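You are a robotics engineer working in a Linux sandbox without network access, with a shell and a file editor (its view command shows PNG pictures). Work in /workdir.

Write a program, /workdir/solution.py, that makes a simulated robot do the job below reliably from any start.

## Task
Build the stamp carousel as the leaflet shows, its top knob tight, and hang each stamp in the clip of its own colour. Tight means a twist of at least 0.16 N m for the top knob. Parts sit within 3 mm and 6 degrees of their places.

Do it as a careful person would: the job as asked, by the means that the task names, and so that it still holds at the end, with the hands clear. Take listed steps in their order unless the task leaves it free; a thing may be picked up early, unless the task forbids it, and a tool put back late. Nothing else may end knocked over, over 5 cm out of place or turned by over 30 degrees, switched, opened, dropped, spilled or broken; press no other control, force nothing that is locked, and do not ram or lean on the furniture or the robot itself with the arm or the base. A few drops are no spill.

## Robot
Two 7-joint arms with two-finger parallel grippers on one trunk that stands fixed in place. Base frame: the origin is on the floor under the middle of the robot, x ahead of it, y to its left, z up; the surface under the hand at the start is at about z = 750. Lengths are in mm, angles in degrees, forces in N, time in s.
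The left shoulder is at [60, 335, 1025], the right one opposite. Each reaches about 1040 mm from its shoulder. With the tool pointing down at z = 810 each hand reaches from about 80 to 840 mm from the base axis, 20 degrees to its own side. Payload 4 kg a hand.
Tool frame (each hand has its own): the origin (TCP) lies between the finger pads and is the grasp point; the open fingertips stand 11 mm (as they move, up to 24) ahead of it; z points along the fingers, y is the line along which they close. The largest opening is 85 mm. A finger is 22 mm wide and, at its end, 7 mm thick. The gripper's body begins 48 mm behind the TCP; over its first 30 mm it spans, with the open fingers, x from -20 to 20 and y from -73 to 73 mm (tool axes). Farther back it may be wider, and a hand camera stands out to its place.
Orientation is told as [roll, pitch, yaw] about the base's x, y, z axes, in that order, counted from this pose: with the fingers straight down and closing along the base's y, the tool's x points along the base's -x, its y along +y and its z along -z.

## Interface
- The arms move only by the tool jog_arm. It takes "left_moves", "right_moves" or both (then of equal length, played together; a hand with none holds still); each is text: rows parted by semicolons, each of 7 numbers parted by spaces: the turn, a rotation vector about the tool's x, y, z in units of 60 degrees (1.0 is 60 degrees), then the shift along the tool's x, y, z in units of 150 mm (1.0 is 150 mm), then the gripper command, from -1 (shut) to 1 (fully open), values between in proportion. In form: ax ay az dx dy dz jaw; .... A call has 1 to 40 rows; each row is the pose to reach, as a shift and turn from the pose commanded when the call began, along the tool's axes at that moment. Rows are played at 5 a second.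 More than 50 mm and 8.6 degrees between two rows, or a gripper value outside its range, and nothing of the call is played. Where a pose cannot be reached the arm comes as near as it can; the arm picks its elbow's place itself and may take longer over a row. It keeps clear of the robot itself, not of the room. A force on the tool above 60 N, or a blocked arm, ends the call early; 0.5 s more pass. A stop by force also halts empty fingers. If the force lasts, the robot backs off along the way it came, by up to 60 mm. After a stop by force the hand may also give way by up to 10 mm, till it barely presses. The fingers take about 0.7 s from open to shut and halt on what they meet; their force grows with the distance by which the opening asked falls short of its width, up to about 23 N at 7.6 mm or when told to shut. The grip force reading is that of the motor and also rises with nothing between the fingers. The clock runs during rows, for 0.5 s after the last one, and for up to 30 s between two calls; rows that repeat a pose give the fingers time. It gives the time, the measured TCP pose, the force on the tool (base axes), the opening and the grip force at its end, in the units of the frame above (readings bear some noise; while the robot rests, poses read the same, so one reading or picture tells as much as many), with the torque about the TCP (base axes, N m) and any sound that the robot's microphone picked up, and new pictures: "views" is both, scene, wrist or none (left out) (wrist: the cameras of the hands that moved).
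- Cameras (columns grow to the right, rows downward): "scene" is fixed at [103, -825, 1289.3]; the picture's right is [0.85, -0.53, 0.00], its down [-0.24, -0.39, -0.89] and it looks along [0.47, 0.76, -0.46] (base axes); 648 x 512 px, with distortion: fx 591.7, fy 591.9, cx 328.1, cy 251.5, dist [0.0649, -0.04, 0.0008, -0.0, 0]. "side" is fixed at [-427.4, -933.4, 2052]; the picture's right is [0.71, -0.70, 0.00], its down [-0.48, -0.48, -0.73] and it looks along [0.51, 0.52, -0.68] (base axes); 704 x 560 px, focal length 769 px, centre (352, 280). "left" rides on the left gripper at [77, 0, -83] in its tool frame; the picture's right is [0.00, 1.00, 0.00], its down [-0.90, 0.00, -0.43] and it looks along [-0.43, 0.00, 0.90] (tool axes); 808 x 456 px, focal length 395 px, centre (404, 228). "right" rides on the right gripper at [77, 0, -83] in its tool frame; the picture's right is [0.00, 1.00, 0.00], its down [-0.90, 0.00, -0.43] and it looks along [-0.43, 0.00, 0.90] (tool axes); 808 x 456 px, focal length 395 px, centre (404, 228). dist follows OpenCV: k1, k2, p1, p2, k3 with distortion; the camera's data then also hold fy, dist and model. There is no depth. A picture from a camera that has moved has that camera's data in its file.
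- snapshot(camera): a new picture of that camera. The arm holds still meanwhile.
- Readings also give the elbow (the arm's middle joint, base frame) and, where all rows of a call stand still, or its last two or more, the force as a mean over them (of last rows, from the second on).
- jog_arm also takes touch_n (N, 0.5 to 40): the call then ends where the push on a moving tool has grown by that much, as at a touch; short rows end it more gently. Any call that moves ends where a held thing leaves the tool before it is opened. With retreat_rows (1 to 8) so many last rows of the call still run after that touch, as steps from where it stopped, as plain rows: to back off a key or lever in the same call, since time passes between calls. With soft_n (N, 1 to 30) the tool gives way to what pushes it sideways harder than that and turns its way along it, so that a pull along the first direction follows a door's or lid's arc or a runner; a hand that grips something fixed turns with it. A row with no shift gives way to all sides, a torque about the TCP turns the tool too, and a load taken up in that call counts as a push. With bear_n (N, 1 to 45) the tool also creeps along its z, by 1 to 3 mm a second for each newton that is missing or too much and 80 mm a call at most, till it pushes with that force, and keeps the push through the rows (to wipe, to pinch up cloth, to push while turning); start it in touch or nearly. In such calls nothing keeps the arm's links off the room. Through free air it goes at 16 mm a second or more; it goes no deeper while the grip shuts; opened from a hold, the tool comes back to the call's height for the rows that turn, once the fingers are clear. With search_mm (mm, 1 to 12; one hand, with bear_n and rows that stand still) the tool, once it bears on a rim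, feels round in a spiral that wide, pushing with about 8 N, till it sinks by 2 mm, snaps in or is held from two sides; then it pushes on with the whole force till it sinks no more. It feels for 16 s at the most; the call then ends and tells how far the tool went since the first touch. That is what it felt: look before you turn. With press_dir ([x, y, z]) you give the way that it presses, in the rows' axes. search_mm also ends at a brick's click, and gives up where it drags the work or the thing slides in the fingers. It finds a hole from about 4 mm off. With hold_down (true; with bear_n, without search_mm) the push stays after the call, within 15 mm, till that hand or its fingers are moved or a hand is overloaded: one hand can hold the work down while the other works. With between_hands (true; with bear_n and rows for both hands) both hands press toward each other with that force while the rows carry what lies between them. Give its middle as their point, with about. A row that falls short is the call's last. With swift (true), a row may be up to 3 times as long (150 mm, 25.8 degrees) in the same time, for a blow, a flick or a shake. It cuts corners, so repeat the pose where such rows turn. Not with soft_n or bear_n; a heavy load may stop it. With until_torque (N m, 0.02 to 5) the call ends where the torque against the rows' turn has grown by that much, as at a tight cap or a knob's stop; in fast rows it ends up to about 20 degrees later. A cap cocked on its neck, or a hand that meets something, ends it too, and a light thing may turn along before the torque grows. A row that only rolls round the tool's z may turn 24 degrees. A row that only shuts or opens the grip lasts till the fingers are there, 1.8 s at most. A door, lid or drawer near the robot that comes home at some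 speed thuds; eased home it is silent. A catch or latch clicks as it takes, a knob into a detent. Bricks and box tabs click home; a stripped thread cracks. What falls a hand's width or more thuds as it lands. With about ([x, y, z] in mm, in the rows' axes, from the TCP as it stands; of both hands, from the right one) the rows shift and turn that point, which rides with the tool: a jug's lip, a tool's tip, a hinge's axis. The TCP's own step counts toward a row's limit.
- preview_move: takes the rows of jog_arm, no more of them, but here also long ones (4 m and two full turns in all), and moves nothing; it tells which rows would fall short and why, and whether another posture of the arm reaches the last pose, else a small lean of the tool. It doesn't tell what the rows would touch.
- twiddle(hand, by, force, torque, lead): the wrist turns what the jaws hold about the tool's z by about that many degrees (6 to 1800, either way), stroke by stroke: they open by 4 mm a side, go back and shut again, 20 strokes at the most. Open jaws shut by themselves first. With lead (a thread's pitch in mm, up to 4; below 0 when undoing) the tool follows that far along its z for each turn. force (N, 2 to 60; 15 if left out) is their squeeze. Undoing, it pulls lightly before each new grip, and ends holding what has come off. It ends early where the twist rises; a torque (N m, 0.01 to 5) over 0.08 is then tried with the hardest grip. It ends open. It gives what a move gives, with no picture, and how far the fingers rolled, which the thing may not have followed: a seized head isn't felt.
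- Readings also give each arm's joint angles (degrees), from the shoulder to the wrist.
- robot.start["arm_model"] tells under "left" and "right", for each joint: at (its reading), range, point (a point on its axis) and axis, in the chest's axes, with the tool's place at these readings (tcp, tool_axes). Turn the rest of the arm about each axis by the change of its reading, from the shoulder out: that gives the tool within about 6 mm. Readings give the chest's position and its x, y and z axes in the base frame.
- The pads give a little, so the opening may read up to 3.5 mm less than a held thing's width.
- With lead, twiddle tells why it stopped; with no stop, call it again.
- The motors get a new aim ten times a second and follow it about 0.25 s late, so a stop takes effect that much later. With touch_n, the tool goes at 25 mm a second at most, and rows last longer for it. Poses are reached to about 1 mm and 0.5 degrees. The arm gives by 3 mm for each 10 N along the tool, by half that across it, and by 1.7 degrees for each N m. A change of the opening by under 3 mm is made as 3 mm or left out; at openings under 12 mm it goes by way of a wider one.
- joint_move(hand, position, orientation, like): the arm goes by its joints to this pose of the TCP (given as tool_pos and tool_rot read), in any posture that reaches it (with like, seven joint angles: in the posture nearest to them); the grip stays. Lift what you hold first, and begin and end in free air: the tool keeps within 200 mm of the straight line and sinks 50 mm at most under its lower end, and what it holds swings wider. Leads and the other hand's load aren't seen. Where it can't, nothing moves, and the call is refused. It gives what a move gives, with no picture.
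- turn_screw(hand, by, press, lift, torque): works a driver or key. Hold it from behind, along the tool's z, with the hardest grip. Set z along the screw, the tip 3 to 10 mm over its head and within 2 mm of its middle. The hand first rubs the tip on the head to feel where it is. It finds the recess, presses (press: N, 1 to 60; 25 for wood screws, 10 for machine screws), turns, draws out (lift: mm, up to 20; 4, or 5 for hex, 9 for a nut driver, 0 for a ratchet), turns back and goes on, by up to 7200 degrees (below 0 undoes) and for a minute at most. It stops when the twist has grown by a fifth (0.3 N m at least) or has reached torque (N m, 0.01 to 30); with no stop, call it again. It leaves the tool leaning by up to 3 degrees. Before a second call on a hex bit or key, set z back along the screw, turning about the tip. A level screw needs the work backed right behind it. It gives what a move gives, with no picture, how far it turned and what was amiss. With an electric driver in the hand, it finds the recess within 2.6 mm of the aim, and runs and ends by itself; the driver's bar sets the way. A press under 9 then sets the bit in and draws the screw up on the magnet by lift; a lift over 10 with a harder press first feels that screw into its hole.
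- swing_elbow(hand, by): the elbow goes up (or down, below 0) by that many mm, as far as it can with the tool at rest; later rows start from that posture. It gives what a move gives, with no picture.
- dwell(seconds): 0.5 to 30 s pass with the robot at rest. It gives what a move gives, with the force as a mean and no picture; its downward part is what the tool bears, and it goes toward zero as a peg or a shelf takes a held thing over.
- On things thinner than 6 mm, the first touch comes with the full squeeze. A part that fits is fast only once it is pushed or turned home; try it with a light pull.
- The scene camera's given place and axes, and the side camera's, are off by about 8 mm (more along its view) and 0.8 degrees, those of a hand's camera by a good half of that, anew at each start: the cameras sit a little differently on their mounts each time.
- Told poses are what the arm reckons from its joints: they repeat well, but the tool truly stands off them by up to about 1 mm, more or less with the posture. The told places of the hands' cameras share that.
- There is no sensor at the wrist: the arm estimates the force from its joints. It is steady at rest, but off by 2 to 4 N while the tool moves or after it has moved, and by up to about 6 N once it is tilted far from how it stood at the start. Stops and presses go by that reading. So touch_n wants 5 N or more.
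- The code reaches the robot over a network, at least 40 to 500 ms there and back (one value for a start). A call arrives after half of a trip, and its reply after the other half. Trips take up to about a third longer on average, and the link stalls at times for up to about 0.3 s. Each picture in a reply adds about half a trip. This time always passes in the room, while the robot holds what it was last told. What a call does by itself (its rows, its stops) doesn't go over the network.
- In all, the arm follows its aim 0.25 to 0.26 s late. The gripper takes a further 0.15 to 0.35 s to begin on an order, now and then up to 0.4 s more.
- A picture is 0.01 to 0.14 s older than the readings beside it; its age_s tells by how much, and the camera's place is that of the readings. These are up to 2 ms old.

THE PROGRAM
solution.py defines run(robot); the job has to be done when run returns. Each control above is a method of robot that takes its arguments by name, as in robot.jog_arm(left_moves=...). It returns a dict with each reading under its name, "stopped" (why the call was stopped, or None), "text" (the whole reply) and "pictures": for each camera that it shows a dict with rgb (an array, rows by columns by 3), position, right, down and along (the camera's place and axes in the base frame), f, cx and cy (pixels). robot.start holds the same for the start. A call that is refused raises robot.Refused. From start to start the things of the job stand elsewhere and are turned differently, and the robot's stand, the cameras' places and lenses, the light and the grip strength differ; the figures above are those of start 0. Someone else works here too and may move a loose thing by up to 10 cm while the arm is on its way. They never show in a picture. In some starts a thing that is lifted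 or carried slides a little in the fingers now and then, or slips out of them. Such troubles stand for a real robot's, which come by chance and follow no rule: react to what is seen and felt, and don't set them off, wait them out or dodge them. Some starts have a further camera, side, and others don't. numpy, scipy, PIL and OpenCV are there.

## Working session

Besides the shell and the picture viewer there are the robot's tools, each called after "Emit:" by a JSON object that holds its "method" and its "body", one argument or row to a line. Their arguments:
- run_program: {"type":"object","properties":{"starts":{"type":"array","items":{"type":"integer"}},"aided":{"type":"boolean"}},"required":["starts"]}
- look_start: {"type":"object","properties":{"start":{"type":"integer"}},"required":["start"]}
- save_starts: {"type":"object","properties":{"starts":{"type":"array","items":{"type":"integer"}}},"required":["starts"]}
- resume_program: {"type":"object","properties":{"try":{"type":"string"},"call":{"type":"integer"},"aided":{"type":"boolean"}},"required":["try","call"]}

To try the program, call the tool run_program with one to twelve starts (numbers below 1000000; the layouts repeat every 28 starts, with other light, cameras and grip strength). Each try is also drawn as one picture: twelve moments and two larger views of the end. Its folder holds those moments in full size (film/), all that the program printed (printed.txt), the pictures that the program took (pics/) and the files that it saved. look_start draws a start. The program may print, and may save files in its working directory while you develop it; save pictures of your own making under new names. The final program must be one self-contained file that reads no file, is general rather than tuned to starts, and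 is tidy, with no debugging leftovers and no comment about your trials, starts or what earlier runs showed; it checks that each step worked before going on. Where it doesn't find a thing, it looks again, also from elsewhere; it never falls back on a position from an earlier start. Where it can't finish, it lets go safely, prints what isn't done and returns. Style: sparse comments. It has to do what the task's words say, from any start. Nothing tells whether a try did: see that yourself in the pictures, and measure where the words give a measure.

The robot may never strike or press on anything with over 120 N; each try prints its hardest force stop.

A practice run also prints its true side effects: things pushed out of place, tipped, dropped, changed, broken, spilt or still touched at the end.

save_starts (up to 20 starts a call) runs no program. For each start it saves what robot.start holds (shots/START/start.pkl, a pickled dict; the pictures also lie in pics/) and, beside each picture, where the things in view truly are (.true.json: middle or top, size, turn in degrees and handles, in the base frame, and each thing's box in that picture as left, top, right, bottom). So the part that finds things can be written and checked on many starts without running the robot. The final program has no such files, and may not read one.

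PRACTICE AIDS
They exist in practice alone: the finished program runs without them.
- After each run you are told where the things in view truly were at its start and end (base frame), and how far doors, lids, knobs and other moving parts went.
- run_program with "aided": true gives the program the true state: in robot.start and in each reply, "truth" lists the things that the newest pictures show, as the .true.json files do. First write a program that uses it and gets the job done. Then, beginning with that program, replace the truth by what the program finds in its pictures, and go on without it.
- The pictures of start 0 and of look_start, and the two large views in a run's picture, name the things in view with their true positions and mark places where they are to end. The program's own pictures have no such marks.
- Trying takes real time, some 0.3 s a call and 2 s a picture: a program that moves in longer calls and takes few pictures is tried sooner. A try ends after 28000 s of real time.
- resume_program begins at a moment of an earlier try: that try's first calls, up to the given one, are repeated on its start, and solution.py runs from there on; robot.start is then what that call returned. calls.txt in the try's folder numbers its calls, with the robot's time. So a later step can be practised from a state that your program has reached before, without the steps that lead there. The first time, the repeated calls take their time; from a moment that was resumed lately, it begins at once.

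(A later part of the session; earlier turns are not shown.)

```bash
cd /workdir; cat src/i_job.py
```

```text
class Job(Planner):
    """Handles the parts, step by step."""

    twisted = False

    def check_pick(self, arm, part):
        """Looks whether the part and its neighbours still lie as they did."""
        view = arm.look()
        near = [other for other in self.loose() if across(other.centre - part.centre) < 120 and not other.trusted]
        gone = self.doubted([view], near)
        if gone:
            self.forget(gone)
            raise Mishap(f"the {gone[0].name} is no longer where it was")
        return view

    def pick(self, part, route, grip):
        arm = self.take(route.arm)
        arm.travel(route)
        if arm.aim.p[2] > route.hover.p[2] + 15:
            self.check_pick(arm, part)
        arm.opening = grip.opening
        arm.descend(route)
        arm.jaws(grip.opening)
        view, trial = self.check_pick(arm, part), part.at(part.pose)
        fit([resting(trial, 3)], [view], WIDE_FIT, self.scene.parts)
        seen = agreement(trial, [view], self.scene.parts) > BELIEVABLE - 0.1
        pose, there, part.trusted = trial.pose if seen else part.pose, seen or part.trusted, False
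        tool = grip.tool(pose)
        if there and arm.slide(backed(tool, 25)) and arm.creep(tool, 10):
            arm.jaws(0)
            grip.width = grip.width if grip.firm else max(arm.width, 10)
            if abs(arm.width + 1 - grip.width) < 4:
                self.forget([part])
                arm.held, arm.grip, part.pose = part, grip, pose
                return arm
            arm.jaws(grip.opening)
        arm.slide(route.hover)
        if part is not self.foot:
            self.forget([part])
        raise Mishap(f"the {part.name} could not be taken")

    def lift(self, arm):
        start = arm.aim
        if not (arm.slide(start + 12 * UP, step=6) and arm.slide(start + 70 * UP)):
            raise Mishap(f"the {arm.held.name} could not be lifted")
        self.check_hold(arm, arm.look())

    def release(self, arm, back=45):
        part = arm.let_go()
        self.scene.parts.append(part)
        arm.jaws(arm.grip.width + 9)
        arm.slide(backed(arm.aim, back), step=20)
        return part

    def put_down(self, arm, avoid=None):
        part = arm.held
        spots = self.free_spots(arm, part, avoid) or self.free_spots(arm, part)
        slants = (0, ON_EDGE, None) if is_wheel(part) else (0, *LYING, None)
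        route = next(filter(None, (self.rest_route(arm, part, arm.grip, slant, spots) for slant in slants)), None)
        if route is None:
            raise Trouble(f"there is no room to put the {part.name} down")
        rest = route.goal @ arm.grip.pose
        self.take(arm).go(route)
        self.check_hold(arm, arm.look())
        arm.slide(arm.grip.tool(rest + 8 * UP))
        arm.slide(arm.grip.tool(rest + -1 * UP), step=4, touch_n=6)
        self.release(arm)
        view = arm.look()
        fit([resting(part, 3)], [view], WIDE_FIT, self.scene.parts)
        if agreement(part, [view], self.scene.parts) < BELIEVABLE:
            self.forget([part])

    def shift(self, part, avoid=None):
        """Stands or lays the part on a free spot. False if it cannot be taken as things lie."""
        plan = self.plan_shift(part, avoid)
        if plan:
            arm = self.pick(part, *plan[1:])
            self.lift(arm)
            self.put_down(arm, avoid)
        return bool(plan)

    def drag(self, part):
        """Pulls the part clear of its neighbours. False if the fingers cannot get at it."""
        plan = self.plan(part, self.pinches(part), self.drag_route)
        if plan:
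            arm = self.pick(part, *plan[1:])
            route, height = self.drag_route(arm, part, arm.grip), arm.aim.p[2]
            if route:
                arm.slide(route.hover, route.goal, step=5, touch_n=10)
                arm.slide(arm.aim + (height - arm.aim.p[2]) * UP, step=4, touch_n=6)
            self.forget([self.release(arm)])
        return bool(plan)

    def make_room(self, part):
        """Moves whatever keeps the part from being mounted: things beside the carousel, itself or its neighbours."""
        blockers = [other for other in self.in_the_way(self.site) if other is not part]
        if not (any(map(self.shift, blockers)) or self.shift(part, part if lean(part.pose.R) < 5 else None)
                or any(self.shift(other, part) for other in self.hindrances(part))
                or any(map(self.drag, sorted(blockers + [part], key=lambda other: lean(other.pose.R) < 5)))):
            self.forget([part])
            raise Mishap(f"there is no way to take the {part.name}")

    def tidy(self, wanted=None):
        """Empties the hands of all but the wanted part, and finds what was lost."""
        if self.foot not in self.scene.parts:
            self.leave_foot()
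        for arm in self.arms:
            if arm.held and arm.held is not wanted:
                self.put_down(arm)
        lost = [part for part in self.missing() if part is wanted or part not in self.vain_hunts]
        if lost and not any(arm.held for arm in self.arms):
            self.hunt()

    def move_foot(self):
        shift = (self.site - self.foot.pose.p) * (1, 1, 0)

        def onward(arm, foot, grip):
            tools = self.clear_way(foot, grip, [foot.pose + 10 * UP, foot.pose + shift + 10 * UP], need=4)
            route = self.pick_route(arm, foot, grip)
            return tools and arm.trace(route.posture, tools)[1] < math.inf and route

        plan = self.plan(self.foot, self.grips(self.foot, SLANTED[:3]), onward)
        if not plan:
            raise Mishap("there is no way to carry the foot")
        arm = self.pick(self.foot, *plan[1:])
        start = arm.aim
        arm.slide(start + 15 * UP, step=5)
        arm.slide(start + 15 * UP + shift, step=12)
        self.leave_foot()

    def leave_foot(self):
        arm = min(self.arms, key=lambda arm: across(arm.tool.p - self.foot.pose.p) * (arm.held is not self.foot))
        if arm.held:
            arm.slide(arm.aim + -15 * UP, step=5, touch_n=18)
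            arm.let_go()
        self.foot.pose = Pose([*self.foot.pose.p[:2], TABLE])
        self.scene.parts.append(self.foot)
        arm.jaws(40)
        arm.slide(arm.aim + 70 * UP, step=20)
        if not self.check_carousel([arm.look()]):
            self.find_carousel()

    def prepare(self):
        """Clears the ground round the carousel and brings the foot within reach of both arms."""
        self.choose_site()
        for _ in range(12):
            try:
                self.tidy()
                if across(self.site - self.foot.pose.p) < 12:
                    self.site = self.foot.pose.p
                if any(map(self.shift, self.in_the_way(self.site))):
                    continue
                if across(self.site - self.foot.pose.p) < 12:
                    return
                self.move_foot()
            except Mishap as mishap:
                print(mishap)
                if self.foot in self.scene.parts and not self.missing():
                    self.find_carousel()
                    self.choose_site()

    def approach(self, arm, route):
        """Carries the part to the route's hover; measures it and the carousel from above and there."""
        arm.travel(route)
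        if arm.aim.p[2] > route.hover.p[2] + 5:
            self.check_work(arm, route)
        arm.descend(route)
        self.check_work(arm, route)

    def check_work(self, arm, route=None):
        view, before, seat = arm.look(), arm.grip.pose, self.seat(arm.held)
        if not self.check_hold(arm, view):
            raise Mishap(f"the {arm.held.name} cannot be made out in the fingers")
        if not self.check_carousel([view]):
            self.find_carousel()
            raise Mishap("the carousel was not seen in its place")
        change = before.offset(arm.grip.pose)
        if route and (across(self.seat(arm.held).p - seat.p) > 8 or np.linalg.norm(change[3:]) > 8):
            raise Mishap(f"the way for the {arm.held.name} has changed")

    def lower(self, arm, pose):
        """Lowers the held part over the spindle; its tip and the step below the thread are felt for."""
        goal = arm.grip.tool(pose)
        arm.slide(arm.grip.tool(Pose([*pose.p[:2], self.foot.pose.p[2] + SPINDLE_TOP + 3], pose.R)))
        start = arm.aim
        for _ in range(4):
            if arm.slide(goal, touch_n=6) or arm.tool.p[2] < goal.p[2] + 2.2:
                return
            arm.feel()
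            goal = Pose([*arm.tool.p[:2], min(goal.p[2], arm.tool.p[2] + 1)], goal.R)
        arm.slide(Pose([*arm.tool.p[:2], start.p[2] + 15], start.R), step=15)
        raise Mishap(f"the {arm.held.name} did not go over the spindle")

    def slip_on(self, arm):
        seat = self.as_shown(arm.held)
        self.lower(arm, self.lowest_hold(arm.grip, seat))
        self.release(arm, 70).pose = seat

    def screw_on(self, arm):
        knob = arm.held
        seat = self.seat(knob)
        self.lower(arm, seat + UNSCREWED * UP)
        arm.slide(arm.aim + -2 * UP, touch_n=5)
        self.scene.parts.append(arm.let_go())
        if lean(-arm.aim.R) > 3:
            arm.jaws(arm.grip.width + 12)
        self.tighten(arm, knob)

    def tighten(self, arm, knob):
        """Turns till the twist has stopped the fingers twice in a row."""
        self.twisted, stopped = False, False
        for _ in range(12):
            if arm.opening:
                grip = band_grip(knob, KNOB.bands[0], heading(arm.aim.R[:, 0]), 0)
                arm.slide(grip.tool(Pose(self.seat(knob).p + UP)))
            before, (rolled, stopped) = stopped, arm.twiddle(540)
            self.twisted = before and stopped and rolled < 60
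            if self.twisted:
                break
        knob.pose = self.seat(knob)
        arm.slide(arm.aim + 60 * UP, step=20)

    def hang(self, arm):
        stamp = arm.held

        def way():
            return [arm.grip.tool(pose) for pose in self.clip_way(stamp)]

        before, mouth, _ = way()
        if arm.creep(before, 8) and arm.creep(mouth, 10):
            if self.check_carousel([arm.look()]) and across(way()[1].p - arm.tool.p) < 4:
                arm.slide(way()[2], step=5, touch_n=6)
                self.release(arm)
                return
        arm.slide(before, before + 45 * UP, step=12)
        raise Mishap(f"the {stamp.name} did not enter its clip")

    def confirm(self, arm, part):
        """Checks that the part sits in its place, if need be from other sides too."""
        views = [arm.look()]
        if not (self.check_carousel(views) and self.seen_seated(part, views)):
            self.forget([part])
            if not self.seen_seated(part, self.find_carousel()):
                raise Mishap(f"the {part.name} is not in its place")

    def fetch(self, part):
        """Takes the part up for mounting; None if it first had to be looked for or moved."""
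        if part in self.missing() and (part.pose is None or not self.seen_seated(part, self.find_carousel())):
            raise Mishap(f"the {part.name} was not found")
        if part.mounted:
            return None
        if part.shape is KNOB and self.straighten(self.parts["small wheel"]):
            self.straighten(self.parts["small wheel"])
        plan = self.plan(part, self.grips(part, (0,)), self.mount_route)
        if plan is None:
            self.make_room(part)
            return None
        arm = self.pick(part, *plan[1:])
        self.lift(arm)
        return arm

    def mount(self, part):
        failures = 0
        for _ in range(20):
            if part.mounted or failures > 7 or self.vain_hunts.get(part, 0) > 3:
                break
            self.unrest = 2.0 * max(0, failures - 1)
            try:
                if not self.mounted() and across(self.site - self.foot.pose.p) > 25:
                    self.prepare()
                self.site = self.foot.pose.p
                self.tidy(part if failures % 3 < 2 else None)
                arm = next((arm for arm in self.arms if arm.held is part), None) or self.fetch(part)
                route = arm and self.mount_route(arm, part, arm.grip)
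                if route:
                    self.approach(arm, route)
                    (self.hang if is_stamp(part) else self.screw_on if part.shape is KNOB else self.slip_on)(arm)
                    self.confirm(arm, part)
                elif arm:
                    self.put_down(arm)
            except Mishap as mishap:
                print(mishap)
                failures += 1
        self.unrest = 0.0
        return part.mounted

    def straighten(self, part):
        """Sets a hanging stamp or the small wheel right, if it is askew. True if it was."""
        goal, hangs = self.as_shown(part), is_stamp(part)
        way = [pose + UP * (5 if hangs else 1) for pose in (part.pose, goal)] + [goal]
        skip = [self.wheel_of(part)] if hangs else self.scene.parts

        def onward(arm, _, grip):
            tools = self.clear_way(part, grip, way, skip, 1)
            return tools and arm.route(tools)

        crooked = abs(part.pose.offset(goal)[5]) > (4.5 if hangs else 3)
        if hangs:
            neck = UP * part.shape.seat
            crooked |= lean(part.pose.R) > 5 or np.linalg.norm(goal(neck) - part.pose(neck)) > 2.7
        plan = crooked and part.mounted and self.plan(part, self.grips(part, SLANTED[:5 if hangs else 1]), onward)
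        if plan:
            arm = self.pick(part, *plan[1:])
            arm.slide(*map(arm.grip.tool, way), step=5, touch_n=8)
            self.release(arm, 45 if hangs else 70)
            self.confirm(arm, part)
        return bool(plan)

    def inspect(self):
        """Looks the hanging stamps over. One that a second round of views misses too counts as lost."""
        self.tidy()
        doubted = list(filter(is_stamp, self.mounted()))
        for _ in range(2):
            if doubted:
                views = self.find_carousel()
                doubted = [part for part in doubted if not self.seen_seated(part, views)]
        self.forget(doubted)
        for stamp in filter(is_stamp, self.mounted()):
            self.straighten(stamp)

    def stack(self, *names):
        for name in names:
            if not self.mount(self.parts[name]):
                raise Trouble(f"the {name} could not be mounted")

    def hang_all(self, colours):
        stamps = [self.parts[colour + " stamp"] for colour in colours]
        for _ in range(3):
            for stamp in sorted(stamps, key=lambda stamp: lean(stamp.pose.R) if stamp in self.loose() else 180):
                self.mount(stamp)
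            try:
                self.inspect()
                if all(stamp.mounted for stamp in stamps):
                    return
            except Mishap as mishap:
                print(mishap)

    def tight(self):
        knob = self.parts["knob"]
        return self.twisted and knob.mounted and knob.pose.p[2] < self.seat(knob).p[2] + 2.7

    def fasten(self):
        """Screws the knob on, and goes back to it if it is not tight or not down."""
        knob = self.parts["knob"]
        for _ in range(3):
            self.stack("knob")
            plan = not self.tight() and self.plan(knob, self.grips(knob, (0,)), self.pick_route)
            if not plan:
                return
            _, route, grip = plan
            try:
                arm = self.take(route.arm)
                arm.go(route)
                arm.jaws(grip.opening)
                self.tighten(arm, knob)
                self.confirm(arm, knob)
            except Mishap as mishap:
                print(mishap)

    def build(self):
        self.stack("first sleeve", "large wheel")
        self.hang_all(LARGE_COLOURS)
        self.stack("second sleeve", "small wheel")
        self.fasten()
        self.hang_all(LARGE_COLOURS + SMALL_COLOURS)

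    def undone(self):
        names = [f"the {name} is not in its place" for name, part in self.parts.items() if not part.mounted]
        return names + ["the knob is not tight"] * (not self.tight())

    def finish(self):
        """Lets go of whatever is still held and takes the hands away."""
        for arm in sorted(self.arms, key=lambda arm: not arm.held):
            try:
                if arm.held is self.foot:
                    self.leave_foot()
                elif arm.held:
                    self.put_down(arm)
            except Trouble:
                if arm.held:
                    arm.slide(arm.aim + (TABLE + 20 - arm.aim.p[2]) * UP, touch_n=6)
                    self.release(arm)
            try:
                arm.park()
            except Trouble:
                arm.slide(arm.aim + 60 * UP)


def run(robot):
    job = Job(robot)
    try:
        job.survey()
        job.prepare()
        job.build()
    except (Trouble, robot.Refused) as trouble:
        print(trouble)
    job.finish()
    print("Not done: " + "; ".join(job.undone()) if job.undone() else "The carousel is built and all stamps hang.")
```

```bash
cd /workdir; cat src/f_scene.py
```

```text
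CARRY = TABLE + np.array([92, 135, 205, 260])
PITCH, TWIST = 1.0, 0.26


class Scene:
    """What stands on the table, and the room that it leaves for a hand."""

    def __init__(self):
        self.parts, self.boards, self.cloth = [], [], np.zeros((0, 3))
        self.front, self.back, self.leaflets, self.wall = -math.inf, math.inf, math.inf, math.inf

    def set_boards(self, boards):
        """The hands stay over the work area: the leaflets lean behind it, and a wall stands at its left."""
        self.boards = boards
        middle = np.mean([board.pose.p for board in boards], 0)
        self.front, self.back, self.wall = middle[0] - 265, middle[0] + 215, middle[1] + 545
        self.leaflets = self.back

    def add(self, part):
        """A part that has rolled far back shows how much room there is before the leaflets."""
        self.parts.append(part)
        x, _, z = part.cloud().T
        self.leaflets = max(self.leaflets, (x - 0.75 * (z - TABLE)).max() + 12)

    def besides(self, *parts):
        return [part for part in self.parts if part not in parts]

    def fixed_gap(self, points):
        x, y, z = (points - TABLE * UP).T
        gaps = z, self.wall - y, np.maximum((self.leaflets - x) * 0.8 + z * 0.6, z - 275)
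        return min(np.min(gaps), *(PLANK.gap(board.pose.local(points)).min() for board in self.boards), 30)

    def hand_room(self, tool, opening, things):
        centre, half = hand_boxes(opening)
        half = half + np.array([0, 0, 2, 3] * 2 + [3] * 7)[:, None]
        room = self.fixed_gap(tool((centre[:, None] + half[:, None] * CORNERS).reshape(-1, 3)))
        clouds = [(tool.local(self.cloth), np.arange(len(centre)))] if tool.p[2] < TABLE + 100 else []
        for thing in things + self.boards:
            near = np.flatnonzero(box_gap(tool.local(thing.centre), centre, half) < thing.shape.radius + room)
            if len(near):
                points = thing.shape.points if thing.shape is PLANK else thing.shape.cloud
                clouds.append(((tool.inverse() @ thing.pose)(points), near))
        for points, near in clouds:
            for k in near:
                close = points[abs(points[:, 2] - centre[k, 2]) < half[k, 2] + room]
                room = min(room, box_gap(close, centre[k], half[k]).min(initial=room))
        return room

    def part_room(self, part, things):
        points, room = part.pose(part.shape.cloud[::3]), 30
        for thing in things:
            if np.linalg.norm(thing.centre - part.centre) < thing.shape.radius + part.shape.radius + room:
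                room = min(room, thing.shape.gap(thing.pose.local(points)).min())
        return room

    def clearance(self, part):
        """How far the part floats over the table, the boards or the foot; below 0 where it is sunk into them."""
        points = part.cloud()
        ground = [BOARD * (abs(board.pose.local(points)[:, :2]) < (133, 103)).all(1) for board in self.boards]
        for foot in (other for other in self.parts if other.shape is FOOT):
            ground.append(np.interp(np.hypot(*(points - foot.pose.p)[:, :2].T), (9, 57, 58), (16, 9.3, 0)))
        return (points[:, 2] - TABLE - np.max(ground, 0)).min()

    def inside(self, place):
        """How far the place lies within the span of the two boards."""
        corners = np.vstack([board.pose(CORNERS * (135, 105, 0)) for board in self.boards])[:, :2]
        return cv2.pointPolygonTest(cv2.convexHull(np.float32(corners)), (float(place[0]), float(place[1])), True)

    def floor(self, place, radius):
        """Height of the level ground within that radius, or None at an edge or off the boards' span."""
        if self.inside(place) < radius / 2:
            return None
        gap = min((abs(board.pose.local(np.r_[place[:2], 0])[:2]) - (135, 105)).max() for board in self.boards)
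        return TABLE if gap > radius else TABLE + BOARD if gap < -radius else None


class Grip:
    """How a part sits in the hand. The tool pose is given in the part's frame."""

    def __init__(self, tool, waist, width, firm=True):
        self.pose, self.waist, self.width, self.opening, self.firm = tool.inverse(), waist, width, width + 12, firm

    def tool(self, pose):
        return pose @ self.pose.inverse()

    def tilt(self):
        return math.degrees(math.atan2(self.pose.R[0, 2], -self.pose.R[2, 2]))


def band_grip(part, band, spin, tilt):
    """A grip on a round band, for a camera heading round the part's axis and a tilt of the fingers to it."""
    height, radius, depth = band
    axes = hand_down(spin, tilt)
    # A part that lies low is taken with the pads' lower corners.
    corner = (depth - 11) * np.clip(2 * (part.pose.R @ axes)[2, 0], -1, 1) * (lean(part.pose.R) > 45)
    return Grip(Pose(UP * height - axes @ (corner, 0, fingertip(2 * radius) - depth), axes), UP * height, 2 * radius)


def pinch(part, waist, side, tilt, firm):
    """A grip across that point of the part, however it lies; None if the pads cannot get round it."""
    axes, points, spot = hand_down(side, tilt), part.cloud(), part.pose(waist)
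    tips = spot + 6 * axes[:, 2]
    tips[2] = max(tips[2], points[:, 2].min() + 3 + 11 * abs(axes[2, 0]))
    x, y, z = ((points - tips) @ axes).T
    y, (low, _, deep) = y[(abs(x) < 12) & (z < 1)], (spot - tips) @ axes
    if abs(low) > 9 or deep > -1 or not len(y) or np.ptp(y) > 70:
        return None
    tool = Pose(tips + axes @ (0, (y.min() + y.max()) / 2, -fingertip(np.ptp(y))), axes)
    return Grip(part.pose.inverse() @ tool, waist, np.ptp(y), firm)


class Route:
    """A checked way in: where the hand hovers, in which posture, and where it ends."""

    def __init__(self, arm, hover, posture, goal, cost):
        self.arm, self.hover, self.posture, self.goal, self.cost = arm, hover, posture, goal, cost


class Arm:
    def __init__(self, robot, name, scene):
        self.robot, self.name, self.scene = robot, name, scene
        self.side = 1 if name == "left" else -1
        start = robot.start
        self.chain = Chain(start["arm_model"][name], Pose(start["chest position"], np.array(start["chest axes"]).T))
        self.camera, self.held, self.grip, self.parked = Camera(), None, None, False
        self.first = View(start["pictures"][name], self.camera, 85.0)
        self.offsets = [self.first.tool.p - start[f"{name}_tool_pos"]]
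        self.note(start)
        self.aim, self.opening = self.tool, 85.0

    def note(self, reply):
        def reading(key):
            return np.array(reply[f"{self.name}_{key}"], float)

        self.joints, self.width, self.force = reading("joint angles"), float(reading("grip_width")), reading("ft_force")
        axes = Rotation.from_euler("xyz", reading("tool_rot"), degrees=True).as_matrix() @ DOWN
        self.told = reading("tool_pos")
        self.tool = Pose(self.told + np.median(self.offsets, 0), axes)

    def settle(self, reply, goal):
        """Takes in a reply. True if the hand got there."""
        self.note(reply)
        miss, give = goal.offset(self.tool), 0.4 * np.linalg.norm(self.force)
        arrived = not reply["stopped"] and np.linalg.norm(miss[:3]) < 3.5 + give and np.linalg.norm(miss[3:]) < 2.5
        pressing = not reply["stopped"] and np.linalg.norm(self.force) > 6
        self.aim, self.parked = goal if arrived or pressing else self.tool, False
        if self.held and self.width < self.grip.width / 2:
            part = self.let_go()
            self.jaws(self.grip.width + 9)
            raise Mishap(f"the {part.name} slipped out of the fingers")
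        return arrived

    def let_go(self):
        part, self.held = self.held, None
        part.pose = self.tool @ self.grip.pose
        return part

    def play(self, poses, **options):
        inverse = self.aim.inverse()
        rows = [[*turn_of((inverse @ pose).R) / 60, *(inverse @ pose).p / 150, self.opening / 42.5 - 1] for pose in poses]
        text = ";".join(" ".join(f"{value:.5f}" for value in row) for row in rows)
        return self.settle(self.robot.jog_arm(**{f"{self.name}_moves": text}, **options), poses[-1])

    def slide(self, *goals, step=40.0, **options):
        """Straight moves through the goals. True if the hand got there."""
        poses = [self.aim]
        for goal in goals:
            poses += poses[-1].path(goal, step)
        return all(self.play(poses[k:k + 18], **options) for k in range(1, len(poses), 18))

    def creep(self, goal, touch):
        """A straight move that ends at a touch. True if the hand got there, or nearly."""
        return any(self.slide(goal, touch_n=touch) or np.linalg.norm(goal.p - self.tool.p) < 2.2 for _ in range(2))

    def feel(self):
        """Circles with a light push till the held part sinks, and follows it down."""
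        self.play([self.aim] * 2, bear_n=8, search_mm=4, press_dir=(-self.aim.R[2]).tolist())
        self.aim = self.tool

    def jaws(self, opening):
        self.opening = opening
        self.play([self.aim] * 2)

    def twiddle(self, angle):
        """Turns the knob. Gives how far the fingers rolled and whether the twist stopped them."""
        reply = self.robot.twiddle(hand=self.name, by=angle, force=15, torque=TWIST, lead=PITCH)
        self.note(reply)
        self.aim, self.opening = self.tool, self.width
        return reply["fingers rolled"], "torque asked" in (reply["stopped"] or "")

    def look(self):
        view = View(self.robot.snapshot(camera=self.name)["pictures"][self.name], self.camera, self.width)
        self.offsets.append(view.tool.p - self.told)
        return view

    def home(self, side):
        """Where the hand of that side waits."""
        x, y, _ = self.chain.shoulder
        return np.array([x + 230, min(side * abs(y), self.scene.wall - 120), TABLE + 330])

    def strain(self, q):
        """A cost for a posture; infinite near a joint stop, the wall or the other hand's home."""
        margin, (tool, _, joints) = self.chain.margin(q), self.chain.forward(q)
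        if (margin < 2 or joints[3, 1] > self.scene.wall - 60 or joints[3, 1] * self.side < 40
                or off_line(self.home(-self.side), tool.p, joints[5]) < 160):
            return math.inf
        return 0.05 * abs(q[2]) + 0.6 * max(0, 14 - margin) + 8 * (q[5] < 0)

    def trace(self, q, poses):
        """The posture after straight moves through the poses, and the worst strain on the way."""
        last, worst = self.chain.forward(q)[0], self.strain(q)
        for goal in poses:
            for pose in last.path(goal, 25):
                q = self.chain.follow(q, pose)
                if q is None or self.chain.margin(q) < 1:
                    return None, math.inf
                worst = max(worst, self.strain(q))
            last = goal
        return q, worst

    def perch(self, pose, height):
        """The pose raised till the hand and its load are at that height, and kept within easy reach."""
        centre, half = hand_boxes(40)
        low = (pose(centre)[:, 2] - half @ abs(pose.R[2])).min()
        if self.held:
            low = min(low, (pose @ self.grip.pose)(self.held.shape.cloud[::7])[:, 2].min())
        pose = pose + UP * max(0, height - low)
        out = pose(self.chain.wrist) - self.chain.shoulder
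        farthest = math.sqrt(max(705 ** 2 - out[2] ** 2, 1))
        return pose + unit(out * (1, 1, 0)) * min(0, farthest - across(out))

    def route(self, poses):
        """The best way to play the poses, from the first on, or None if the arm cannot."""
        postures = [(self.strain(q), q) for q in self.chain.postures(poses[-1], (0, -18, 18, -36, 36, -60, 60))]
        for cost, q in sorted(postures, key=lambda posture: posture[0])[:5]:
            if cost < math.inf:
                q, cost = self.trace(q, poses[-2::-1])
            if (cost < math.inf and self.trace(q, [self.perch(poses[0], CARRY[0] + 20)])[1] < math.inf
                    and (not self.held or any(self.lifts(poses[0], q)))):
                return Route(self, poses[0], q, poses[-1], cost)
        return None

    def room(self, tool):
        room = self.scene.hand_room(tool, self.width, self.scene.parts)
        if self.held:
            load = self.held.at(tool @ self.grip.pose)
            room = min(room, self.scene.part_room(load, self.scene.parts), self.scene.fixed_gap(load.cloud()[::5]))
        return room

    def lifts(self, pose, posture, righted=False):
        """For each carrying height, a pose that is reached from there by a clear straight move, and its posture."""
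        least = min(3, self.room(pose) - 1)
        start = Pose(pose.p, shortest_turn(pose.R[:, 2], -UP) @ pose.R) if righted else pose
        for height in CARRY:
            perch = self.perch(start, height)
            q = self.trace(posture, [perch])[0]
            if q is not None and all(self.room(step) >= least for step in pose.path(perch, 20)):
                yield perch, q
            elif not righted:
                return

    def transits(self, pose, posture, route, righted=(False, False)):
        """Ways to the route's hover, the lowest first: up, across by the joints, down."""
        ends = self.lifts(pose, posture, righted[0]), self.lifts(route.hover, route.posture, righted[1])
        for (up, start), (over, end) in sorted(itertools.product(*ends), key=lambda way: sum(end[0].p[2] for end in way)):
            tools = [self.chain.forward(q)[0] for q in np.linspace(start, end, int(abs(end - start).max() / 5) + 2)]
            places, low = np.array([tool.p for tool in tools]), min(up.p[2], over.p[2])
            direct = places[:, 2].min() > low - 48 and off_line(places, up.p, over.p).max() < 190
            if direct and all(self.room(tool) > 16 * (low < CARRY[-1]) for tool in tools):
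                yield up, over, end

    def swing(self, goal, posture):
        angles = Rotation.from_matrix(goal.R @ DOWN).as_euler("xyz", degrees=True)
        try:
            reply = self.robot.joint_move(hand=self.name, position=(goal.p + self.told - self.tool.p).tolist(),
                                          orientation=angles.tolist(), like=posture.tolist())
        except self.robot.Refused:
            return False
        if not self.settle(reply, goal):
            raise Mishap(f"the {self.name} arm was held up")
        return True

    def cross(self, route):
        """Where a tilted hand finds no way as it is, it is righted for the crossing."""
        for righted in (False, False), (True, False), (True, True), (False, True):
            if all(lean(-pose.R) > 10 for pose in itertools.compress((self.aim, route.hover), righted)):
                for up, over, posture in itertools.islice(self.transits(self.aim, self.joints, route, righted), 3):
                    if abs(self.aim.offset(up)).max() > 1 and not self.slide(up):
                        raise Mishap(f"the {self.name} hand could not rise")
                    if self.swing(over, posture):
                        return True
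        return False

    def travel(self, route):
        """Goes to above the route's hover, if need be by way of a high place."""
        if self.cross(route):
            return
        places = self.chain.shoulder * (1, 0.75, 0) + (370, 0, 0), self.aim.p, (self.aim.p + route.hover.p) / 2
        stops = (self.route([Pose([*place[:2], TABLE + 300], hand_down(side))]) for place in places for side in range(0, 360, 60))

        def detour(stop):
            return abs(stop.posture - self.joints).max() + abs(stop.posture - route.posture).max()

        for stop in sorted(filter(None, stops), key=detour):
            onward = any(any(self.transits(stop.hover, stop.posture, route, (False, end))) for end in (False, True))
            if onward and self.cross(stop) and self.cross(route):
                return
        raise Mishap(f"the {self.name} hand found no way there")

    def descend(self, route):
        if abs(self.aim.offset(route.hover)).max() > 1 and not self.slide(route.hover):
            raise Mishap(f"the {self.name} hand could not come down")

    def go(self, route):
        self.travel(route)
        self.descend(route)

    def park(self):
        if not self.parked:
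            self.go(self.route([Pose(self.home(self.side), hand_down(0))]))
            self.parked = True
```

```bash
cd /workdir; cat src/g_watch.py
```

```text
STACK = {"first sleeve": FOOT_TOP, "large wheel": FOOT_TOP + SLEEVE, "second sleeve": FOOT_TOP + SLEEVE + HUB,
         "small wheel": FOOT_TOP + 2 * SLEEVE + HUB, "knob": FOOT_TOP + 2 * SLEEVE + 2 * HUB}
UNSCREWED = 6.0
BELIEVABLE = 0.5
WIDE_FIT = 8, 5, 3, 2, 2


def is_stamp(part):
    return part.shape in (LARGE_STAMP, SMALL_STAMP)


def is_wheel(part):
    return part.shape in (LARGE_WHEEL, SMALL_WHEEL)


def resting(part, sideways):
    level = lean(part.pose.R) < 2.5
    return Prior(part, [sideways, sideways, 1.0] + [0.2 if level else 2.0] * 2 + [3 * sideways])


class Watch:
    """Finds the parts with the hands' cameras and keeps track of them."""

    def __init__(self, robot):
        self.scene = Scene()
        self.arms = [Arm(robot, name, self.scene) for name in ("left", "right")]
        self.foot = Part("foot", FOOT)
        self.parts = {part.name: part for part in kit()}
        self.vain_hunts, self.dice = {}, np.random.default_rng(0)

    def loose(self):
        return [part for part in self.scene.parts if not part.mounted and part is not self.foot]

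    def mounted(self):
        return [part for part in self.scene.parts if part.mounted]

    def missing(self):
        held = [arm.held for arm in self.arms]
        return [part for part in self.parts.values() if part not in self.scene.parts and part not in held]

    def forget(self, parts):
        self.scene.parts = self.scene.besides(*parts)
        for part in parts:
            part.mounted = False

    def wheel_of(self, stamp):
        return self.parts["large wheel" if stamp.shape is LARGE_STAMP else "small wheel"]

    def seat(self, part):
        """Where the part belongs. A stamp's label faces outward; the others keep their turn."""
        if not is_stamp(part):
            return stood_up(part.pose, self.foot.pose.p + UP * STACK[part.name])
        wheel = self.wheel_of(part)
        out = wheel.pose.R @ toward(90 * wheel.colours.index(part.colours[0]))
        return Pose(wheel.pose(5 * UP) + wheel.shape.reach * out - part.shape.seat * UP, yawed(heading(out) + 90))

    def over_seat(self, part):
        if part.pose is None or is_stamp(part) and not self.wheel_of(part).mounted:
            return False
        off = part.pose.p - self.seat(part).p
        return across(off) < 35 and off[2] > -10

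    def take(self, arm):
        for other in self.arms:
            if other is not arm:
                other.park()
        return arm

    def nearest(self, place):
        return min(self.arms, key=lambda arm: (not arm.held, across(place - arm.chain.shoulder)))

    def view_from(self, arm, place, side):
        """A picture with the camera high over that place, or as near as the arm gets."""
        place = np.r_[place[:2], TABLE + (290 if arm.held else 232)] - 77 * toward(side)
        place[:2] = np.minimum(place[:2], (self.scene.back, self.scene.wall - 130))
        out = (place - arm.chain.shoulder) * (1, 1, 0)
        place += unit(out) * (np.clip(across(out), 250, 600 if arm.held else 630) - across(out))
        route = arm.route([Pose(place, hand_down(side))])
        if route is None:
            return []
        self.take(arm).go(route)
        if not arm.held and arm.width < 60:
            arm.jaws(85)
        return [arm.look()]

    def circle(self, place):
        """Pictures of a place from three sides."""
        arm, start = self.nearest(place), self.dice.uniform(-25, 25)
        sides = start + np.array([180, -100 * arm.side, 10 * arm.side])
        return [view for side in sides for view in self.view_from(arm, place + 95 * toward(side), side)]

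    def tour(self, arm, middle):
        stops = (-290, 250, 180), (-150, 250, 180), (-60, 40, -90), (-60, 210, -90), (130, 250, 0), (-60, 400, 90)
        return [view for x, y, side in stops for view in self.view_from(arm, middle + (x, arm.side * y, 0), arm.side * side)]

    def survey(self):
        views = {arm: [arm.first] for arm in self.arms}
        score, pose = find_foot([arm.first for arm in self.arms])
        middle = pose.p if score > 0.2 else np.mean([arm.tool.p for arm in self.arms], 0) + (80, -40, 0)
        self.scene.wall = max(middle[1] + 520, 470)
        for shift in (0, -70, 70):
            for arm, own in views.items():
                own += self.tour(arm, middle + (shift, 0, 0))
                calibrate_on_pads(own)
                balance_colours(own)
            everything = sum(views.values(), [])
            score, self.foot.pose = find_foot(everything)
            boards = find_boards(everything)
            if score > 0.3 and len(boards) == 2:
                break
        else:
            raise Trouble("the foot and the two boards were not found")
        priors = [Prior(part, [10, 10, 0.3, 0.05, 0.05, 5]) for part in [self.foot] + boards]
        fit(priors, everything, WIDE_FIT, calibrate=True)
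        self.scene.set_boards(boards)
        self.scene.parts = [self.foot]
        self.seek(everything)
        for arm, own in views.items():
            near = [part for part in self.scene.parts if len(best_views(part.centre, own, 3)) > 2]
            fit([resting(part, 3) for part in near], own, (3, 2, 2), self.scene.parts, calibrate=True)
        self.mark_cloth(Plan(everything))

    def mark_cloth(self, plan):
        places = plan.places()[::5, ::5][plan.blur(plan.paint("cloth", TABLE + 15), 8)[::5, ::5] > 0.4]
        places = places[places[:, 0] < self.scene.back]
        for part in self.scene.parts:
            places = places[np.linalg.norm(places - part.centre[:2], axis=1) > part.shape.radius + 15]
        self.scene.cloth = np.vstack([np.c_[places, np.full(len(places), TABLE + height)] for height in (15, 35)])

    def seek(self, views):
        """Looks for the missing parts. Gives the places that looked only a little like them."""
        hints = []
        for part in self.missing():
            score, pose = find(part, views, self.scene)
            if score > BELIEVABLE + (0.05 if part.colours else 0.1):
                part.trusted = part.pose is not None and difference(part, pose) < 3
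                part.pose, part.label = pose, 0.0
                read_label(part, views, self.scene.parts)
                self.scene.add(part)
            elif score > 0.3:
                hints.append(pose(part.shape.centre))
        return hints

    def doubted(self, views, parts):
        """The parts that the views show not to be where they were; those just nudged are followed."""
        gone = []
        for part in parts:
            score, share = np.array([likeness(part, view, self.scene.parts) for view in views]).T
            if share.max() > 0.7 and score @ share / share.sum() < BELIEVABLE:
                trial = part.at(part.pose)
                fit([resting(trial, 2)], views, WIDE_FIT, self.scene.parts)
                if agreement(trial, views, self.scene.parts) < BELIEVABLE - 0.1:
                    gone.append(part)
                else:
                    part.pose = trial.pose
        return gone

    def review(self, views):
        self.check_carousel(views)
        for part in filter(self.over_seat, self.missing()):
            self.seen_seated(part, views)
        self.forget(self.doubted(views, self.loose()))

    def hunt(self):
        """Finds lost parts again: round their last places, all over the table, along its back, and where it seemed to be."""
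        middle = np.mean([board.pose.p for board in self.scene.boards], 0) + self.dice.uniform(-45, 45, 3)
        places = [part.centre for part in self.missing() if part.pose is not None]
        views, hints = [], []

        def rounds():
            yield from map(self.circle, places)
            first = self.nearest(places[0] if places else middle)
            for arm in sorted(self.arms, key=lambda arm: arm is not first):
                yield self.tour(arm, middle + (60, 0, 0))
            for y in 0, 280, -280:
                yield self.circle(np.r_[self.scene.back, middle[1] + y, TABLE])
            yield from map(self.circle, hints[:2])

        for new in filter(None, rounds()):
            views += new
            self.review(new)
            hints = self.seek(views)
            if not self.missing():
                break
        self.vain_hunts = {part: self.vain_hunts.get(part, 0) + 1 for part in self.missing()}

    def check_hold(self, arm, view):
        """Measures how the part sits in the fingers. False if it cannot be made out there."""
        part, waist, others = arm.held, arm.grip.waist, self.scene.parts
        part.pose = view.tool @ arm.grip.pose
        read_label(part, [view], others)
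        expected = outline(part, view, others)[2].sum() + 1e-6
        jaws, axis = view.tool.R[:, 1], part.pose.R[:, 2]
        axes = np.c_[cross(jaws, axis), jaws, axis]

        def fitted(swing, shift, play, reaches=WIDE_FIT):
            trial = part.at(part.pose)
            Prior(trial, [1] * 6, pivot=waist).move(np.r_[-shift * UP, swing * jaws])
            fit([Prior(trial, [3, 0.5, play, 0.7, 5, 8], axes, waist)], [view], reaches, others)
            # A pose gains nothing by hiding edges, and large swings are unlikely.
            shown = min(1, outline(trial, view, others)[2].sum() / expected)
            swung = abs(part.pose.offset(trial.pose)[3:] @ jaws)
            return agreement(trial, [view], others) * math.sqrt(shown) - swung / 400, trial.pose

        score, pose = fitted(0, 0, 0.15, (3, 2, 2))
        results = [(score + 0.035, pose)]
        for swing, shift in grid((0, 8, -8, 18, -18), (0, 4, -3, 8)):
            if len(results) > 1 and max(score for score, _ in results) > 0.73:
                break
            results.append(fitted(swing, shift, 3))
        score, part.pose = max(results, key=lambda result: result[0])
        arm.grip.pose = view.tool.inverse() @ part.pose
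        return score > BELIEVABLE - 0.1

    def carry_along(self, base, before):
        """What hangs on the foot or on a wheel follows it."""
        for part in self.mounted():
            if base is self.foot:
                part.pose = part.pose + (base.pose.p - before.p)
            elif is_stamp(part) and self.wheel_of(part) is base:
                part.pose = base.pose @ before.inverse() @ part.pose

    def check_wheel(self, wheel, views, others):
        """Measures a mounted wheel's turn and tilt; it spins freely."""
        before, seat = wheel.pose, self.seat(wheel)
        others = [part for part in others if not (part.mounted and is_stamp(part) and self.wheel_of(part) is wheel)]

        def fitted(spin):
            trial = wheel.at(spun(seat, spin))
            fit([Prior(trial, [0.7, 0.7, 0.7, 1.5, 1.5, 8], pivot=np.zeros(3))], views, WIDE_FIT, others)
            return agreement(trial, views, others), trial.pose

        score, pose = fitted(0)
        if score < BELIEVABLE and max(likeness(wheel, view, others)[1] for view in views) > 0.2:
            spins = sorted(range(0, 360, 5), key=lambda spin: -agreement(wheel.at(spun(seat, spin)), views, others))
            score, pose = max([(score + 0.08, pose)] + [fitted(spin) for spin in spins[:3]], key=lambda result: result[0])
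        if score > 0.3:
            wheel.pose = pose
            self.carry_along(wheel, before)
        return score

    def check_carousel(self, views):
        """Measures where the foot and its wheels stand. False if the views do not show them there."""
        others = self.scene.parts + [arm.held for arm in self.arms if arm.held]
        before = self.foot.pose
        fit([Prior(self.foot, [3, 3, 0.7, 0.1, 0.1, 0.1], pivot=np.zeros(3))], views, WIDE_FIT, others)
        self.carry_along(self.foot, before)
        scores = [self.check_wheel(wheel, views, others) for wheel in filter(is_wheel, self.mounted())]
        return agreement(self.foot, views, others) > 0.4 or max(scores, default=0) > BELIEVABLE

    def find_carousel(self):
        for _ in range(3):
            views, before = self.circle(self.foot.pose.p), self.foot.pose
            if views and self.check_carousel(views):
                return views
            score, pose = find_foot(views) if views else (0, None)
            if score > 0.3:
                before, self.foot.pose = self.foot.pose, pose
                self.carry_along(self.foot, before)
                if self.check_carousel(views):
                    return views
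        raise Trouble("the carousel is no longer to be found")

    def seen_seated(self, part, views):
        """True if the views show the part in its place, or so near it that it need only be set right there."""
        seat, pivot = self.seat(part), UP * (part.shape.seat if is_stamp(part) else 0)
        others = self.scene.besides(part)

        def fitted(pose):
            trial = part.at(pose)
            if is_wheel(part):
                self.check_wheel(trial, views, others)
            else:
                fit([Prior(trial, [1.5, 1.5, 1.5, 3, 3, 10], pivot=pivot)], views, WIDE_FIT, others)
            off = np.linalg.norm(trial.pose(pivot) - pose(pivot))
            near = off < 3 + 2 * is_stamp(part) and lean(trial.pose.R) < 6 + 9 * is_stamp(part)
            return agreement(trial, views, others) * near, trial.pose

        starts = [seat] + [seat + UNSCREWED * UP] * (part.shape is KNOB)
        if is_stamp(part):
            starts = [stood_up(part.pose, seat.p)] * (across(part.centre - seat.p) < 10) + [spun(seat, a) for a in (0, 30, -30)]
        score, pose = 0, None
        for start in starts:
            if score < 0.68:
                score, pose = max((score, pose), fitted(start), key=lambda result: result[0])
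        # An empty clip looks a little like its stamp in a single view.
        if score < BELIEVABLE + (0.05 if is_stamp(part) and len(views) < 2 else -0.07):
            return False
        self.scene.parts = others + [part]
        part.pose, part.mounted = pose, True
        return True
```

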